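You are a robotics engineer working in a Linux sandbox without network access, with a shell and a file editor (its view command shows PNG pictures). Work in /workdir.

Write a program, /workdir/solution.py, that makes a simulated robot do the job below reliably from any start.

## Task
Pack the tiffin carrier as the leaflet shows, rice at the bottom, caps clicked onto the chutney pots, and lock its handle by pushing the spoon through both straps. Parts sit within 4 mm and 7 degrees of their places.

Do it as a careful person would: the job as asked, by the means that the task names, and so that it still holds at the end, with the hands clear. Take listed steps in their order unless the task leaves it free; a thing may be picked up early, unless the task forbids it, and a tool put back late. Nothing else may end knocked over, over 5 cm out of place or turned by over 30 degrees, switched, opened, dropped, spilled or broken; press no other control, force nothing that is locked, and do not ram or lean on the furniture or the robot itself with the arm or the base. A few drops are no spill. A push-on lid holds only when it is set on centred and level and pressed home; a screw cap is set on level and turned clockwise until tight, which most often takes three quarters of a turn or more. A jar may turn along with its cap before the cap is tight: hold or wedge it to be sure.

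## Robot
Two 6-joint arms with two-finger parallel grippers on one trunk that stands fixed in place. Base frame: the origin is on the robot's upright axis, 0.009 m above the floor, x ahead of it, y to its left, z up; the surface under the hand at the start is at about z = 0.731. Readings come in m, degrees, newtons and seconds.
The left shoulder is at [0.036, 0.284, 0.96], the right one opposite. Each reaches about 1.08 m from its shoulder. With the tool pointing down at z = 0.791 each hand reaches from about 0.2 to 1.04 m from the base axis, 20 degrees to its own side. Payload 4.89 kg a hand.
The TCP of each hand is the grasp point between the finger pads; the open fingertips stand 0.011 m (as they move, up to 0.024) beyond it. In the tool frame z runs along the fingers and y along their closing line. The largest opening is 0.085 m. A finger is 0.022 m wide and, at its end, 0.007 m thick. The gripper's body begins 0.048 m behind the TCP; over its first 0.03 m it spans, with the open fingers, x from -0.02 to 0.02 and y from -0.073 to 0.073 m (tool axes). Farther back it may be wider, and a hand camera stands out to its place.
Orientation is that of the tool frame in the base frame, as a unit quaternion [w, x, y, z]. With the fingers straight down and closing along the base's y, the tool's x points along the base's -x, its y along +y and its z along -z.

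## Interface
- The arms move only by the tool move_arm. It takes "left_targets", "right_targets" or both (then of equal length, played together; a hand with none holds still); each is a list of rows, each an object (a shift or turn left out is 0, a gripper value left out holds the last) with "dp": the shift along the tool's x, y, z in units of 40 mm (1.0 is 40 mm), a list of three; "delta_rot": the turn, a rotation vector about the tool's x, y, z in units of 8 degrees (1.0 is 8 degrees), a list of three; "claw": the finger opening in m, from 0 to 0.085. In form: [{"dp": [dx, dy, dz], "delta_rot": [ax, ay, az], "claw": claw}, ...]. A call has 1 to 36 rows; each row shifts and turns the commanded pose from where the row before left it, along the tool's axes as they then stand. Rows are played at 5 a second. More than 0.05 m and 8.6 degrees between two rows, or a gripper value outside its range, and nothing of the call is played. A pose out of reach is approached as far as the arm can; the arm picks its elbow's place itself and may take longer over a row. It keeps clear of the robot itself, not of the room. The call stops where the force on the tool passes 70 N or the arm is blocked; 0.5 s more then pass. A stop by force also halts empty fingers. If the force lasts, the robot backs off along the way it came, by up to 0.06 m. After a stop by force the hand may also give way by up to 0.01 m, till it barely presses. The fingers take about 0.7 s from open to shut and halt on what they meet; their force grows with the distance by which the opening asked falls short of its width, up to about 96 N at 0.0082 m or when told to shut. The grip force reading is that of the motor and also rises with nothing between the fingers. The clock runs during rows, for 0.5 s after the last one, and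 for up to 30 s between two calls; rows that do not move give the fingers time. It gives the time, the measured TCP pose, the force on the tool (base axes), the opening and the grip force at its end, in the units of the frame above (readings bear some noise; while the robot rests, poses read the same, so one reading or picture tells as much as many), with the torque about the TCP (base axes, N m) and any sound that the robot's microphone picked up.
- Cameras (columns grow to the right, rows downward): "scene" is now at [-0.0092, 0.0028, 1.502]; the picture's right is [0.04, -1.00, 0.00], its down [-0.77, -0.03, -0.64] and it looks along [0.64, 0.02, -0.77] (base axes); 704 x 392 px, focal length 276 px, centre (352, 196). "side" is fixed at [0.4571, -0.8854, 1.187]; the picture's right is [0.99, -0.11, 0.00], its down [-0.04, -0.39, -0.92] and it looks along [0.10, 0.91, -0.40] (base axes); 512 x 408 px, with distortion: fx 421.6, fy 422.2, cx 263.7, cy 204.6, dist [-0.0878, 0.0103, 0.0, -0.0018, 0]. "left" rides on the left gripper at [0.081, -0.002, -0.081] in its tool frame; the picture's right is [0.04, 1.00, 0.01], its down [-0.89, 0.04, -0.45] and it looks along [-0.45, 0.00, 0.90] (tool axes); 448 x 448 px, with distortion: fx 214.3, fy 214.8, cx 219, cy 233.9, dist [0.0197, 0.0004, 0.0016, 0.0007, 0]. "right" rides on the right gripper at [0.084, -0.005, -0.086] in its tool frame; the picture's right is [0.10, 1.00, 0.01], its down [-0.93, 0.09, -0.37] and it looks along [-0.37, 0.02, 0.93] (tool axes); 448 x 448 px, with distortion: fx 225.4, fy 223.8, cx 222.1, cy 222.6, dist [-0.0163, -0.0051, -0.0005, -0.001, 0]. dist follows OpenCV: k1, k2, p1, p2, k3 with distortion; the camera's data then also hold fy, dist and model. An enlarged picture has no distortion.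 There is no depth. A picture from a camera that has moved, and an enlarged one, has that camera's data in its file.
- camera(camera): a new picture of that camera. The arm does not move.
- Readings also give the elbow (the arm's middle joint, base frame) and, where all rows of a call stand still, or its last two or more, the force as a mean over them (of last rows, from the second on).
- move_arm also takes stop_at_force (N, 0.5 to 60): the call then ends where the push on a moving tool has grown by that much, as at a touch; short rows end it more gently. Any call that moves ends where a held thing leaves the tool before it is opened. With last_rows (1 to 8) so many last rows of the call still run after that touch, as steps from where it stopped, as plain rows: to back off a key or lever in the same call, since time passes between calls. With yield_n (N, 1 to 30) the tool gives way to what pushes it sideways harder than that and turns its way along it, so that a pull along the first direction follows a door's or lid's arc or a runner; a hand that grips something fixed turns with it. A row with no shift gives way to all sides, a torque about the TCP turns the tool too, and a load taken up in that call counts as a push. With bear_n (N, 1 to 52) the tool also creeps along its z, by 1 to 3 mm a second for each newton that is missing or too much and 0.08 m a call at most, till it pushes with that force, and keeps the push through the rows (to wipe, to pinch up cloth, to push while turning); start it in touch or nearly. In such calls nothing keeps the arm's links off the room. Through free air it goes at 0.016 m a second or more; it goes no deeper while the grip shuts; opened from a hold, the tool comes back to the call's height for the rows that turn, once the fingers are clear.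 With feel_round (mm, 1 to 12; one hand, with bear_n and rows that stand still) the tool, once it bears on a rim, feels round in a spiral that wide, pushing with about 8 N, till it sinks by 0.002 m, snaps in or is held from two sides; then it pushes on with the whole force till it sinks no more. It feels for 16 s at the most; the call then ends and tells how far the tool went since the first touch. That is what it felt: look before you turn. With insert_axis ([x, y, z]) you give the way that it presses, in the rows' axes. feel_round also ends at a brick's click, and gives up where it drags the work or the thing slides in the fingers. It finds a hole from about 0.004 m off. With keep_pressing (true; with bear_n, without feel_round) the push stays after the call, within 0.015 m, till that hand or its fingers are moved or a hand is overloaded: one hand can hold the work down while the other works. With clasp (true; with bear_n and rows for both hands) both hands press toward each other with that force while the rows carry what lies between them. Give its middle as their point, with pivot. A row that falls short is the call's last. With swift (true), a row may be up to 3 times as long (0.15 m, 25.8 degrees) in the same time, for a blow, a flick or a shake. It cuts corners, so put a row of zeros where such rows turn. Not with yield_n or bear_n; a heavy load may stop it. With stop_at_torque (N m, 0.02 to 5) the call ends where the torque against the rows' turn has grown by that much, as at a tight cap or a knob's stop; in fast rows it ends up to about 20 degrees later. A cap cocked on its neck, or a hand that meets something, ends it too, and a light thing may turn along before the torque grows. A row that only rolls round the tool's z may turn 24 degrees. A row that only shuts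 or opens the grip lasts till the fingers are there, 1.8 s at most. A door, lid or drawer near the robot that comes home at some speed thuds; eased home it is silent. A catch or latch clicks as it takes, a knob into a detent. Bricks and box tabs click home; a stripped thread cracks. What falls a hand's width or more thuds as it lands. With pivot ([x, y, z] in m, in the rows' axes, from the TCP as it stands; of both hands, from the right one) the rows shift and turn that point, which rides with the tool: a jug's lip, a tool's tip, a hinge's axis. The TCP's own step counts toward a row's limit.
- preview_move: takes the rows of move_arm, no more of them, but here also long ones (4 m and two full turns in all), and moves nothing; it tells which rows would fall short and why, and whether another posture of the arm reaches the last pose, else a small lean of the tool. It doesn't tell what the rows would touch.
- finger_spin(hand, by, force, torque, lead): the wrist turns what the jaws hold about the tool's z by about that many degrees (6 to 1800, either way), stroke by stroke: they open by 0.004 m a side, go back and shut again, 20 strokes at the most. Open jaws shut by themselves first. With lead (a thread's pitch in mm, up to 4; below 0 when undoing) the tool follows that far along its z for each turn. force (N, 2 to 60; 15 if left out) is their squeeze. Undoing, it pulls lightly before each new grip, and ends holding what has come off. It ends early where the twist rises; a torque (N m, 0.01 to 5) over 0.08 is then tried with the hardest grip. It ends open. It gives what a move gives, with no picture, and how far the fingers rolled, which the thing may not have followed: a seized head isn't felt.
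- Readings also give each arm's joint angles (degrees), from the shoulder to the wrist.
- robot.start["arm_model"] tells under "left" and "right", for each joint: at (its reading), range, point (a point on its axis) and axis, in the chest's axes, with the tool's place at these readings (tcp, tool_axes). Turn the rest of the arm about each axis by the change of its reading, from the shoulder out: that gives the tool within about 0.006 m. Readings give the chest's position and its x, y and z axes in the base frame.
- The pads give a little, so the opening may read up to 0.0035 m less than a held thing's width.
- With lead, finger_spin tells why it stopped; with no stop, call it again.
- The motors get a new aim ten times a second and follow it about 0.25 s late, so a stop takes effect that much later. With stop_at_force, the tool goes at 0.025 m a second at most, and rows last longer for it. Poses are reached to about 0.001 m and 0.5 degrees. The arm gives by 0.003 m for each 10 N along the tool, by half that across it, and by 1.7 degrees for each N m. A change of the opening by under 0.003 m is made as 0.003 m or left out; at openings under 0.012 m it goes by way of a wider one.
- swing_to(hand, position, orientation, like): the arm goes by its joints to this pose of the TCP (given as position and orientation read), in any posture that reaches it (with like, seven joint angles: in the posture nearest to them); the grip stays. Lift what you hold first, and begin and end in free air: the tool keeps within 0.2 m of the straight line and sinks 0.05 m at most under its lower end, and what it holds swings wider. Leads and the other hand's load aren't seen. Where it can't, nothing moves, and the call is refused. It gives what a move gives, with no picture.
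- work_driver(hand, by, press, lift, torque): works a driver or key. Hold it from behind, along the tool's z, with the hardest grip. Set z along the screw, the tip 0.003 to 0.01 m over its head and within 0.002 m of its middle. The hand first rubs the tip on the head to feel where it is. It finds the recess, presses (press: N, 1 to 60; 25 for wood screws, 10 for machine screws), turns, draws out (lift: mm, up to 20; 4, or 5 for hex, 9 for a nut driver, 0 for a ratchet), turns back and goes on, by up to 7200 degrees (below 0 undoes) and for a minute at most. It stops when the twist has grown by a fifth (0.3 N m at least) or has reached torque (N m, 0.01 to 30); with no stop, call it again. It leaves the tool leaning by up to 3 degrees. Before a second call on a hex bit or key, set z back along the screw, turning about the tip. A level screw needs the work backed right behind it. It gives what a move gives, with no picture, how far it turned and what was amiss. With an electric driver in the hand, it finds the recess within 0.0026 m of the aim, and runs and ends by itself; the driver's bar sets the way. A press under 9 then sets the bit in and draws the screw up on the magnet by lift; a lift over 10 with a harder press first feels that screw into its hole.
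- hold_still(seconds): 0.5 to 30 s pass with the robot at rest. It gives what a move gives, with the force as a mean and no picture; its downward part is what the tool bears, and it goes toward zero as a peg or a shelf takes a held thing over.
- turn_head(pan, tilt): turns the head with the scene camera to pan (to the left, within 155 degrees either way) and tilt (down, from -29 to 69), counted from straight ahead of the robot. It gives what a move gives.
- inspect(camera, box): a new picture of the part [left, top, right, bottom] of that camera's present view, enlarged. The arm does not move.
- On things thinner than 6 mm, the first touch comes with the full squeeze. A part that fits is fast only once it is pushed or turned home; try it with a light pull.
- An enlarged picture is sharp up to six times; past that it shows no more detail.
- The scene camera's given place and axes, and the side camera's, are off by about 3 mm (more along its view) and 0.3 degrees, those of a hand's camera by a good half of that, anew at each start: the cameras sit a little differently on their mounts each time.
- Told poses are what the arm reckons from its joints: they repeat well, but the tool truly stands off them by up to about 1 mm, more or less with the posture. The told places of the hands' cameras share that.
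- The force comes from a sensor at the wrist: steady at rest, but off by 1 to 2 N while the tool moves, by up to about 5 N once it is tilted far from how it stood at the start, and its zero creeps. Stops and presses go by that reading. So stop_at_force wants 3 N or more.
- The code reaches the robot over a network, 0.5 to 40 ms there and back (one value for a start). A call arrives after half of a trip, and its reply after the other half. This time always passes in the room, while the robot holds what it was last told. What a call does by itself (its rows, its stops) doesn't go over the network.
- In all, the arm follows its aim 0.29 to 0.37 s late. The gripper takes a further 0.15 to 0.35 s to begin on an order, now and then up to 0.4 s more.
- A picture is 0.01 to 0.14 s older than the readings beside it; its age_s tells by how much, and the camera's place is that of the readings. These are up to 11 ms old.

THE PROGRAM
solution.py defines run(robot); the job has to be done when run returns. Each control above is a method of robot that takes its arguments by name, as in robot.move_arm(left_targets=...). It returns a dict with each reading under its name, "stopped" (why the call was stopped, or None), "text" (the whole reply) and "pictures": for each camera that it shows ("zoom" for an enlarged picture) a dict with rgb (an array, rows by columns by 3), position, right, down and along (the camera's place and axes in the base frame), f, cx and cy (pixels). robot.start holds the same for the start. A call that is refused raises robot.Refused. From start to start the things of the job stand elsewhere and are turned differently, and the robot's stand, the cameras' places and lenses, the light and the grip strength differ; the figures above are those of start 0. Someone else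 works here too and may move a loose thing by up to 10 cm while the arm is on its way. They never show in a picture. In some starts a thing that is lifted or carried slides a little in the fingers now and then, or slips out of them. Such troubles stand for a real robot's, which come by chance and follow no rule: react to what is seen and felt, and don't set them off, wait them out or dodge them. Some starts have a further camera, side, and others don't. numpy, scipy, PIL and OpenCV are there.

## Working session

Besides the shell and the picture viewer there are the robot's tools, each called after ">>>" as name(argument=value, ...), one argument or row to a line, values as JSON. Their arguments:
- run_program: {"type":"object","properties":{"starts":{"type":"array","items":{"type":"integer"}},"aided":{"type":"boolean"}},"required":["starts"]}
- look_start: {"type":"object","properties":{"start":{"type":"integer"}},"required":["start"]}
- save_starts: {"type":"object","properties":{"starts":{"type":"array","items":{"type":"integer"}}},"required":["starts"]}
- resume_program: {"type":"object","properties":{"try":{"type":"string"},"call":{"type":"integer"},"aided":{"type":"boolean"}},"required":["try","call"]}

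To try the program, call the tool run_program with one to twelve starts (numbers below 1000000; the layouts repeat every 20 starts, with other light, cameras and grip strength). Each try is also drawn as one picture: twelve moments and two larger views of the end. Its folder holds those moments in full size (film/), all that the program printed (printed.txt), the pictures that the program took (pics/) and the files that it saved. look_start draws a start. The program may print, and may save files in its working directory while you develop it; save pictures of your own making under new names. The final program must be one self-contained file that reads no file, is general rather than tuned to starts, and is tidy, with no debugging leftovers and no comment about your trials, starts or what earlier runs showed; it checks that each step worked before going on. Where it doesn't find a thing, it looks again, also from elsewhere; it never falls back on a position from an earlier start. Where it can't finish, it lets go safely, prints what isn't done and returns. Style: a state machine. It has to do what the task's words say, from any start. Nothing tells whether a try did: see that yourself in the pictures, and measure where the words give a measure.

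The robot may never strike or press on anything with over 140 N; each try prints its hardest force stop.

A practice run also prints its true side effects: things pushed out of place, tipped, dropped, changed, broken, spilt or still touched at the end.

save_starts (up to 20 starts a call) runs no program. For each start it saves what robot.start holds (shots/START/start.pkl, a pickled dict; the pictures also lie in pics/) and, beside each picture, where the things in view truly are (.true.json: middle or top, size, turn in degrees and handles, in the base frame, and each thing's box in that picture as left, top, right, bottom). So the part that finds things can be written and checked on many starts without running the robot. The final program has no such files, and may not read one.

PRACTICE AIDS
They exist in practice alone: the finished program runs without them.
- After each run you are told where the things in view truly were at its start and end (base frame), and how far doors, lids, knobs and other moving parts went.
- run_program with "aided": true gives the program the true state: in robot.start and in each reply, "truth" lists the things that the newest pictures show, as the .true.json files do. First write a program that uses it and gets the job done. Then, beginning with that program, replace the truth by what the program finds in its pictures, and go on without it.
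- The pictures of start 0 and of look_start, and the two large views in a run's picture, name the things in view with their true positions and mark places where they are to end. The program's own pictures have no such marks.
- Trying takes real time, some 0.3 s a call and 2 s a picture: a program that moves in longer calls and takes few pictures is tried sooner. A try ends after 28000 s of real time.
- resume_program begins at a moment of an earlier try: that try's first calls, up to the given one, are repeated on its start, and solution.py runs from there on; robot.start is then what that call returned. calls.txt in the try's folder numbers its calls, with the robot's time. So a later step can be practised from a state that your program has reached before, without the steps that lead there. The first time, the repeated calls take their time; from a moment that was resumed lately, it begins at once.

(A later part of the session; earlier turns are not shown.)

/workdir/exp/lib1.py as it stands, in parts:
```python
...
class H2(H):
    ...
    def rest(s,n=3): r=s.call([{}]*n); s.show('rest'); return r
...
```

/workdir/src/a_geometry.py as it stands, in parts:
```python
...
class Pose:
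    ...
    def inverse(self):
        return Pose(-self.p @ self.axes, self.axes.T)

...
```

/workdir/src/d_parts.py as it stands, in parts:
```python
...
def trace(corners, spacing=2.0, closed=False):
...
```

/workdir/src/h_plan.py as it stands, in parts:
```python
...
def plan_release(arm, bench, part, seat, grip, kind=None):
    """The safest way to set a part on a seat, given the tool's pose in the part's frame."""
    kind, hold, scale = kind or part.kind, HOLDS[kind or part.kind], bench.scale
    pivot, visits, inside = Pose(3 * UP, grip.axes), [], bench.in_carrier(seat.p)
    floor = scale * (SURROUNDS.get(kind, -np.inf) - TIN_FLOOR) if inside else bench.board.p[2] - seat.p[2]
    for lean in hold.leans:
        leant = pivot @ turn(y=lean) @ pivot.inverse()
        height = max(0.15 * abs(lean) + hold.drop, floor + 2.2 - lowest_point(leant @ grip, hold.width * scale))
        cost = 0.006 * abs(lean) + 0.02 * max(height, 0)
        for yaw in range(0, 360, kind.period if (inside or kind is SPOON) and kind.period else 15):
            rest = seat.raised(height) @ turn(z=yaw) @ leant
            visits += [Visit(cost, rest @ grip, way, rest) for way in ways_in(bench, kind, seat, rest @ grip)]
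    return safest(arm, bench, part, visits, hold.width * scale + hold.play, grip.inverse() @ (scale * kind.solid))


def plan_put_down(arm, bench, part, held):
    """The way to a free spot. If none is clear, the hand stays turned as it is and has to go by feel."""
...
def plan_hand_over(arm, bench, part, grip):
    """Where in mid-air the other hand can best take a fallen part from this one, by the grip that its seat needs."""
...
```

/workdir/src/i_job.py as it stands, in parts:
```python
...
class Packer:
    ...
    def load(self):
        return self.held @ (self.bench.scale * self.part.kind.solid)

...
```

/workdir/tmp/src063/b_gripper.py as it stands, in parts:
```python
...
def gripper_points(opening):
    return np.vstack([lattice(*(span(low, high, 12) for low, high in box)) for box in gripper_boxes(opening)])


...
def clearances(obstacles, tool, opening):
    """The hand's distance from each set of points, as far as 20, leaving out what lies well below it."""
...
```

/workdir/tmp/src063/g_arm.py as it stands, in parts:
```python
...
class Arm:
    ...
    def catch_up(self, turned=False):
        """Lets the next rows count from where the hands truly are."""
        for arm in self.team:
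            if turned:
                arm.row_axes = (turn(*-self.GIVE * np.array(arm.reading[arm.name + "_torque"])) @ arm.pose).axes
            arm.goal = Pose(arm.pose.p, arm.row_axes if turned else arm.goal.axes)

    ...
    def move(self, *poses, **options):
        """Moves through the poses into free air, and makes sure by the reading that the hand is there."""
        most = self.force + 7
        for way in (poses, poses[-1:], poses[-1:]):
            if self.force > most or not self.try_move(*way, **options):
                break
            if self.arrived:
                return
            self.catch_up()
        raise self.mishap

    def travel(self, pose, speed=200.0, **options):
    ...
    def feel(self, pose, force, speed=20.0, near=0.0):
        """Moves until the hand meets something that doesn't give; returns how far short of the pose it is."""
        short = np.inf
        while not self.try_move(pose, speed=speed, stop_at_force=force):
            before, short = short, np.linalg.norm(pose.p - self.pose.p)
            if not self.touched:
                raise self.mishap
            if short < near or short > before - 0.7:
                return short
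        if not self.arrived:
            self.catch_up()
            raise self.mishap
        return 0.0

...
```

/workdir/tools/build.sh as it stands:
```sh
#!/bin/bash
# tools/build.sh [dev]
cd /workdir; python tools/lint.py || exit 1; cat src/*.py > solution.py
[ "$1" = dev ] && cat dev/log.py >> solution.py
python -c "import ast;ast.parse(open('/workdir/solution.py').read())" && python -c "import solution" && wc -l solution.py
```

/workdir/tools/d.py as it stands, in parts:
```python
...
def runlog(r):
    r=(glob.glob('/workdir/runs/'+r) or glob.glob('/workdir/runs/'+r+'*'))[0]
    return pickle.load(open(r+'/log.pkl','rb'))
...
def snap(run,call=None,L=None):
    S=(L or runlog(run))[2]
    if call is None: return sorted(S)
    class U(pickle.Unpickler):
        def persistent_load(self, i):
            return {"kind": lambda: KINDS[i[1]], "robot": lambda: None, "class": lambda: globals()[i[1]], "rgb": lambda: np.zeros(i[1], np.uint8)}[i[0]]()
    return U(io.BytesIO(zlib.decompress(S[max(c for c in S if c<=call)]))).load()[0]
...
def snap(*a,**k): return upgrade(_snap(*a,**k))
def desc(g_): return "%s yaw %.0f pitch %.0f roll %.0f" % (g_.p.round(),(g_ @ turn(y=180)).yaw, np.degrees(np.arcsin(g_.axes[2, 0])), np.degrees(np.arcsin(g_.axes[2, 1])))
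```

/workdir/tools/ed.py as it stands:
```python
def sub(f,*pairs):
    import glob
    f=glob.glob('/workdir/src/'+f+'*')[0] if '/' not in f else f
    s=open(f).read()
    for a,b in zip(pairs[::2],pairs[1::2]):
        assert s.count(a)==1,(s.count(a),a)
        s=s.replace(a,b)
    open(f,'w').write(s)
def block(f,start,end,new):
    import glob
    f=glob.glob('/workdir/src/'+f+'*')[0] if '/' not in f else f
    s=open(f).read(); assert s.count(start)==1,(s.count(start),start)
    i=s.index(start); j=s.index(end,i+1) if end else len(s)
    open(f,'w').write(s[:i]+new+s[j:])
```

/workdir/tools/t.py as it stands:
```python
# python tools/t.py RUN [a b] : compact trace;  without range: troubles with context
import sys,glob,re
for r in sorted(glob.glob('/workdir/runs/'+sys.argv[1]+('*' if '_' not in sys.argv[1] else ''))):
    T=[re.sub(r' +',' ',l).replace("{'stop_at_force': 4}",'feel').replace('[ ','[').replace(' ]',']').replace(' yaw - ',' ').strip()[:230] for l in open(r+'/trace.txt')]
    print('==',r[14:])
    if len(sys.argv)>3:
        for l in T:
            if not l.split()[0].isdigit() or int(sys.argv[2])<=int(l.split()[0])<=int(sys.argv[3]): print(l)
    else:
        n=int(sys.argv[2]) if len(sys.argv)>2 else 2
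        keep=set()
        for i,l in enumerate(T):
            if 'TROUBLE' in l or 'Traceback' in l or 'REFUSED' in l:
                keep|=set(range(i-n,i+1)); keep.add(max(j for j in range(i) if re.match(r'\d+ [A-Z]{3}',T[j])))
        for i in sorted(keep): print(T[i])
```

```bash
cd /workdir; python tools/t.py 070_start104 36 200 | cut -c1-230
```

```text
== 070_start104
51 parts 12
51 LOOK pot 2 right
55 #0 look TIPPED_POT q 0.89 [575.2 -72.9 775.6] d [-9.4 11.7 21.3] yaw 130.7 tilt 92.8 | err [-0.7 0.5 -0.] tilt* 93
55 #1 look laddu q 0.78 [617.2 -62.5 752.8] d [-0.2 0. -1.1] yaw 0.0 tilt 0.0 | err [-0.8 0.5 0.3] tilt* 0
55 #2 look handle q 0.81 [565.7 -7.1 753.2] d [-0.6 -0.6 -1.2] yaw 73.9 tilt 0.0 | err [-0.3 -0.1 0.7] yaw -0.1 tilt* 0
55 #3 look idli q 0.41 [496.2 -53.7 761.8] d [0.4 -0. 7.5] yaw 0.0 tilt 0.0 | err [-12.8 -405.7 8.8] tilt* 0
55 #4 look spoon q 0.92 [505.2 26.1 764.] d [-8.1 -0.8 9.6] yaw -90.7 tilt 0.0 | err [-0.8 0.1 0.] yaw 0.3 tilt* 0
55 PLAN pot 2
55 cost 0.25 [575.8 -92. 795.6] yaw -140 pitch 30.0 roll -2.8 way [0. 0. 45.] cpu 1.6
55 TAKE pot 2 right
58 #5 take ROLLED_POT q 0.99 [575.1 -73.4 776.5] d [-0.1 -0.5 0.8] yaw 130.7 tilt 92.8 | err [-0.8 -0. 0.8] tilt* 93
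59 r feel [575.5 -92.3 828.] F [0.1, -0.1, -0.8] w 37.6 g 0.1
60 r feel [575.8 -92.4 796.4] F [-0.2, -1.0, -1.1] w 37.6 g 0.0
61 r claw 29.1 [575.7 -92.4 796.4] F [0.0, -0.8, -0.7] w 29.6 g 0.0
62 r claw 24.8 [575.7 -92.4 796.4] F [-0.3, -0.8, -0.9] w 27.6 g 29.6
63 r {'stop_at_force': 5} [575.4 -91.7 841.1] F [-0.4, 0.8, -2.5] w 27.6 g 30.2
64 #6 measure_load ROLLED_POT q 0.97 [575.1 -73. 821.2] d [0.3 -0.3 0.] yaw 130.8 tilt 92.6 | err [0.2 -0.6 0.5] tilt* 93
65 HAND_OVER pot 2
68 #7 measure_load ROLLED_POT q 0.99 [525. 36.6 978.6] d [0.1 0. -0.] yaw -60.0 tilt 45.2 | err [0.4 -0.5 1.5] tilt* 45
72 l feel [483.9 58.5 1032.1] F [-0.7, -0.8, 1.7] w 54.0 g 0.1
73 l feel [507. 44.6 1009.8] F [0.0, -0.8, 1.5] w 54.0 g 0.1
77 !! TROUBLE the left arm did not get where it was sent
77 RECOVER pot 2
78 #8 measure_load ROLLED_POT q 0.99 [525.1 36.5 978.6] d [0.1 -0. -0.1] yaw -60.0 tilt 45.2 | err [0.5 -0.5 1.4] tilt* 45
80 HAND_OVER pot 2
83 #9 measure_load ROLLED_POT q 0.98 [525.2 36.3 978.6] d [-0.3 -0.1 0.1] yaw -59.9 tilt 45.1 | err [-0.4 -0.7 0.5] tilt* 45
87 l feel [484.8 58. 1032.4] F [-0.8, -1.2, 1.9] w 54.0 g 0.0
88 l feel [507.8 43.4 1010.3] F [-0.7, -1.2, 1.7] w 54.0 g 0.0
92 !! TROUBLE the left arm did not get where it was sent
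92 RECOVER pot 2
93 #10 measure_load ROLLED_POT q 0.98 [525.2 36.2 978.6] d [0. -0.1 -0.] yaw -59.9 tilt 45.1 | err [-0.4 -0.8 1.5] tilt* 45
95 HAND_OVER pot 2
98 #11 measure_load ROLLED_POT q 0.98 [525.2 36.4 978.2] d [0.2 -0. -0.1] yaw -59.9 tilt 45.2 | err [-0.4 -0.6 1.1] tilt* 45
102 l feel [484.7 57.7 1031.1] F [-0.8, -1.3, 1.2] w 54.0 g 0.1
103 l feel [507.1 43.6 1009.2] F [0.1, -1.2, 2.4] w 54.0 g 0.0
107 !! TROUBLE the left arm did not get where it was sent
107 RECOVER pot 2
108 #12 measure_load ROLLED_POT q 0.98 [525.3 36.3 978.2] d [0.1 -0.1 -0.1] yaw -59.9 tilt 45.2 | err [-0.3 -0.7 1.] tilt* 45
110 SET_ASIDE pot 2
113 r feel [523.1 -176.2 847.4] F [0.0, 0.7, -0.9] w 28.0 g 30.0
114 r feel [522.7 -175.5 819.8] F [0.7, 1.5, -0.8] w 28.0 g 30.1
115 r claw 37.8 [522.7 -175.5 819.8] F [0.5, 1.5, -0.1] w 38.0 g 0.0
116 !! TROUBLE it was set aside for a better grip
116 RECOVER pot 2
116 LOOK pot 2 right
120 #13 look ROLLED_POT q 0.26 [541.9 -98.5 815.3] d [17. 53.9 1.4] yaw 52.0 tilt 81.4 | err [1.7 -7.6 50.4] tilt* 180
120 #14 look idli q 0.58 [532.7 -100.5 760.2] d [3. -2.4 5.8] yaw -1.3 tilt 14.4 | err [21.6 -450.8 6.8] tilt* 0
120 !! TROUBLE it isn't where it was last seen
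120 RECOVER pot 2
120 SEARCH pot 2
171 parts 13
171 LOOK pot 2 right
175 #15 remeasure green tin q 0.79 [696.3 2.9 846.2] d [0. 0.1 -0.1] yaw 84.0 tilt 0.0 | err [-0.7 0.9 0.2] yaw 0.0 tilt* 1
175 #16 remeasure straps q 0.78 [696.2 3.7 754.4] d [0.3 0.3 0.] yaw 84.1 tilt 0.0
179 #17 look pot q 0.25 [659.3 8.3 850.8] d [3.7 2.8 -0.] yaw 0.0 tilt 0.0 | err [-69.7 8.3 -0.2] tilt* 1
179 #18 look handle q 0.72 [565.6 -7. 754.6] d [-0.1 0. 1.4] yaw 74.3 tilt 0.0 | err [-0.4 -0. 2.1] yaw 0.3 tilt* 0
179 #19 look laddu q 0.78 [616.6 -62.7 752.3] d [-0.6 -0.3 -0.6] yaw 0.0 tilt 0.0 | err [-1.4 0.3 -0.2] tilt* 0
179 !! TROUBLE it isn't where it was last seen
179 RECOVER pot 2
179 SEARCH pot 2
```

```bash
cd /workdir && python - <<'EOF'
exec(open('/workdir/tools/d.py').read())
L=runlog('070_start104')[0]
for i in range(69,78):
    n,kw,r=L[i]
    if n!='move_arm': continue
    rows=kw.get('left_targets') or kw.get('right_targets')
    print(i,list(kw),len(rows),np.sum([x.get('dp',[0,0,0]) for x in rows],0)*40, 1000*np.array(r['left_position']),r['left_joint angles'],r['stopped'], '%.1f'%r['time_s'])
print(L[73][2]['text'][:900])
P=snap('070_start104',65); P.arm.reading=L[68-1][2]
v=plan_hand_over(P.arm,P.bench,P.part,P.held.inverse()); print(v.cost,desc(v.goal))
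o=list(v.helpers.values())[0]; print(desc(v.goal@o), o.p, o.axes)
print(clearances([gripper_points(33)],o,54))
EOF
```

```text
69 ['left_targets'] 9 [ -54.3 -273.8  122.8] [ 459.6   70.  1096. ] [25.2, 0.5, 0.0, 97.7, 102.7, 86.9, -3.2] None 622.9
70 ['left_targets'] 2 [14.8  3.5 29.3] [ 450.2   78.3 1065.8] [24.7, -0.5, 0.0, 103.2, 107.2, 86.8, -3.6] None 624.1
71 ['left_targets'] 9 [0. 0. 0.] [ 449.8   77.8 1065.2] [23.6, -9.3, 0.0, 135.9, 176.0, 84.5, -1.3] None 626.6
72 ['left_targets', 'stop_at_force'] 13 [-1.6  1.  51.3] [ 483.9   58.5 1032.1] [24.8, -0.6, 0.0, 130.9, 175.6, 86.1, -3.5] None 629.9
73 ['left_targets', 'stop_at_force'] 16 [-3.3 -0.8 34.9] [ 507.    44.6 1009.8] [25.2, 5.7, 0.0, 128.7, 179.6, 86.4, -3.2] None 633.8
74 ['left_targets'] 15 [ 16.6   3.6 -88. ] [ 444.3   85.1 1060.9] [25.7, 1.2, 0.0, 100.9, 102.0, 89.8, -4.1] None 637.5
75 ['left_targets'] 2 [-5.  -1.2 -6.6] [ 448.6   81.6 1066.9] [25.9, 1.8, 0.0, 99.4, 101.0, 89.8, -3.9] None 638.6
76 ['left_targets'] 9 [  86.9  274.3 -100.6] [ 445.2  372.4 1166.1] [-13.2, -17.2, 0.0, 101.0, 83.8, 89.9, -13.3] None 641.1
77 ['left_targets'] 2 [ -9.8  -8.4 -29.8] [ 454.6  364.3 1195.7] [-11.6, -15.1, 0.0, 95.2, 80.1, 90.0, -11.7] None 642.3
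time_s: 633.8
left_position: [0.507, 0.0446, 1.0098]
left_orientation: [0.372, 0.239, 0.891, -0.102]
left_force: [0.0, -0.8, 1.5]
left_torque: [0.17, 0.08, 0.09]
left_gripper_width: 0.054
left_grip_force: 0.1
left_joint angles: [25.2, 5.7, 0.0, 128.7, 179.6, 86.4, -3.2]
left_elbow: [0.095, 0.396, 1.383]
right_position: [0.5313, 0.0329, 1.005]
right_orientation: [-0.191, -0.462, 0.801, 0.33]
right_force: [0.2, 0.0, 0.4]
right_torque: [0.01, -0.2, 0.05]
right_gripper_width: 0.0276
right_grip_force: 29.5
right_joint angles: [20.0, 34.3, 0.0, 67.5, 69.2, 57.4, -49.7]
right_elbow: [0.2831, -0.3308, 1.311]
left joints allow a turn about the tool's z of: [170.0, -170.0]
chest position: [0.0001, -0.0001, 0.9599]
chest axes: [[1.0, 0.0, 0.0], [0.0, 1.0, 0.0], [0.0, 0.0, 1.0]]
head pan, tilt: [4.4, 49.6]
0.02064496098980775 [ 532.   33. 1005.] yaw 60 pitch -0 roll 45
[ 503.   49. 1003.] yaw -30 pitch -45 roll 0 [ 0.05 22.05 23.79] [[-0. -1.  0.]
 [-0.  0. -1.]
 [ 1. -0.  0.]]
[15.95]
```

```bash
cd /workdir && cat > tmp/v5.py <<'EOF'
exec(open('/workdir/tools/d.py').read())
from multiprocessing import Pool
L=runlog('063_start233')[0]
for h in ('left','right'): print(L[0][2]['arm_model'][h]['range'])
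def one(r):
    L=pickle.load(open(r+'/log.pkl','rb'))[0]
    q=np.array([x[2][h+'_joint angles'] for x in L for h in ('left','right') if h+'_joint angles' in x[2]])
    return r[5:],q.min(0),q.max(0)
with Pool(6) as P: R=P.map(one,[r for r in glob.glob('runs/0[34567][0-9]_*') if glob.glob(r+'/log.pkl') and r[5:8]>'035'])
for j in (0,1,3,4,5,6):
    print(j,[(r,a[j]) for r,a,b in sorted(R,key=lambda x:x[1][j])[:3]],[(r,b[j]) for r,a,b in sorted(R,key=lambda x:-x[2][j])[:5]])
EOF
python tmp/v5.py | sed 's/np.float64//g'
```

```text
[[-170.0, 170.0], [-95.0, 112.0], [0.0, 0.0], [2.0, 164.0], [-66.0, 273.0], [-170.0, 170.0], [-175.0, 175.0]]
[[-170.0, 170.0], [-95.0, 112.0], [0.0, 0.0], [2.0, 164.0], [-66.0, 273.0], [-170.0, 170.0], [-175.0, 175.0]]
0 [('063_start238', (-40.4)), ('055_start201', (-37.8)), ('063_start235', (-36.8))] [('064_start233', (62.9)), ('049_start142', (53.4)), ('052_start142', (53.4)), ('062_start14', (53.1)), ('063_start239', (52.4))]
1 [('065_start113', (-35.4)), ('062_start12', (-34.9)), ('054_start181', (-33.7))] [('059_start11', (77.8)), ('063_start231', (70.1)), ('055_start205', (69.8)), ('062_start11', (69.5)), ('062_start34', (67.5))]
3 [('070_start104', (5.6)), ('038_start103', (10.7)), ('066_start113', (16.6))] [('062_start12', (160.0)), ('062_start38', (158.4)), ('062_start118', (158.3)), ('062_start116', (157.9)), ('063_start238', (156.8))]
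4 [('038_start103', (-14.7)), ('066_start113', (-11.7)), ('063_start237', (1.2))] [('063_start237', (237.1)), ('038_start103', (234.1)), ('066_start113', (232.7)), ('044_start102', (216.0)), ('060_start17', (208.8))]
5 [('070_start104', (11.4)), ('052_start166', (24.7)), ('041_start104', (25.4))] [('064_start233', (141.1)), ('055_start200', (131.6)), ('054_start180', (131.2)), ('052_start140', (131.1)), ('049_start140', (131.1))]
6 [('063_start239', (-157.2)), ('063_start230', (-157.0)), ('062_start119', (-156.8))] [('070_start104', (157.1)), ('049_start148', (155.5)), ('049_start104', (155.1)), ('052_start164', (154.9)), ('051_start161', (154.8))]
```

```bash
cd /workdir && cat tmp/replan.py; python - <<'EOF'
exec(open('tools/ed.py').read())
sub('g_','''                return
            self.catch_up()
        raise self.mishap''','''                return
            self.catch_up(turned=True)
        raise self.mishap''')
sub('g_','''        if not self.arrived:
            self.catch_up()
''','''        if not self.arrived:
            self.catch_up(turned=True)
''')
sub('h_','''        cost = 0.006 * abs(lean) + 0.02 * max(height, 0)
''','''        if height > (14 if hold.soft else 5):
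            continue
        cost = 0.006 * abs(lean) + 0.02 * height
''')
EOF
cat > tmp/v6.py <<'EOF'
exec(open('/workdir/tools/d.py').read())
from multiprocessing import Pool
import collections
def one(r):
    L=pickle.load(open(r+'/log.pkl','rb')); out=[]
    for l in open(r+'/trace.txt'):
        w=l.split()
        if len(w)>1 and w[1]=='PLACE':
            P=snap(r,int(w[0]),L); out.append((P.part.kind.name,P.visit.rest.p[2]-P.seat.p[2]))
        if len(w)>1 and w[1]=='SET_ASIDE':
            P=snap(r,int(w[0]),L); v=plan_put_down(P.arm,P.bench,P.part,P.held); out.append(('aside '+P.part.kind.name,v.rest.p[2]-P.bench.board.p[2]+100*(v.cost==0)))
    return out
with Pool(6) as P: R=sum(P.map(one,[r for r in glob.glob('runs/06[239]_*')+glob.glob('runs/055_*')]),[])
D=collections.defaultdict(list)
for k,h in R: D[k].append(h)
for k,h in D.items(): print(k,len(h),np.percentile(h,[0,50,90,100]))
EOF
python tmp/v6.py
```

```text
# re-plan every take of logged runs with the present planner
exec(open('/workdir/tools/d.py').read())
import time
only=sys.argv[1].split(',')
Packer.use=lambda self,arm:setattr(self,'arm',arm)
for r in sorted(sum((glob.glob('runs/'+a+'*/log.pkl') for a in sys.argv[2:]),[])):
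    L=pickle.load(open(r,'rb'))
    takes=[int(l.split()[0]) for l in open(r[:-7]+'trace.txt') if ' TAKE ' in l and any(o in l for o in only)]
    out=[]
    for c in takes:
        P=snap(r[5:-8],c,L); old=P.visit; oa=P.arm
        try: P.plan()
        except Trouble as e: out.append('%s@%d FAIL'%(P.step.name,c)); continue
        d=np.linalg.norm((old.goal.inverse()@P.visit.goal).rotation)
        flag=('' if P.bench.in_carrier(P.seat.p) else ' ASIDE')+(' SINGLE' if P.part.kind in TINS and not P.visit.helpers else '')
        if flag or P.visit.cost>old.cost+.05: out.append('%s@%d %.2f->%.2f%s'%(P.step.name,c,old.cost,P.visit.cost,flag))
    print(r[5:-8],out,flush=True)
rice tin 34 [0. 0. 0. 0.]
quartered tin 34 [0. 0. 0. 0.]
idli 136 [ 7.86 12.44 13.08 13.97]
green tin 34 [0. 0. 0. 0.]
pot 66 [0. 0. 0. 0.]
cap 64 [0. 0. 0. 0.]
laddu 63 [3.05 3.96 5.43 6.58]
lid 31 [-0.  0.  0.  0.]
handle 30 [-0.  0.  0.  0.]
aside laddu 6 [1.5  3.56 5.9  6.34]
```

```bash
cd /workdir && sed -i 's/if height > (14 if hold.soft else 5):/if height > (20 if hold.soft else 5):   # it would have too far to fall/' src/h_plan.py && bash tools/build.sh dev && rm -rf tmp/src072 && cp -r src tmp/src072
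```

```text
2427 solution.py
```

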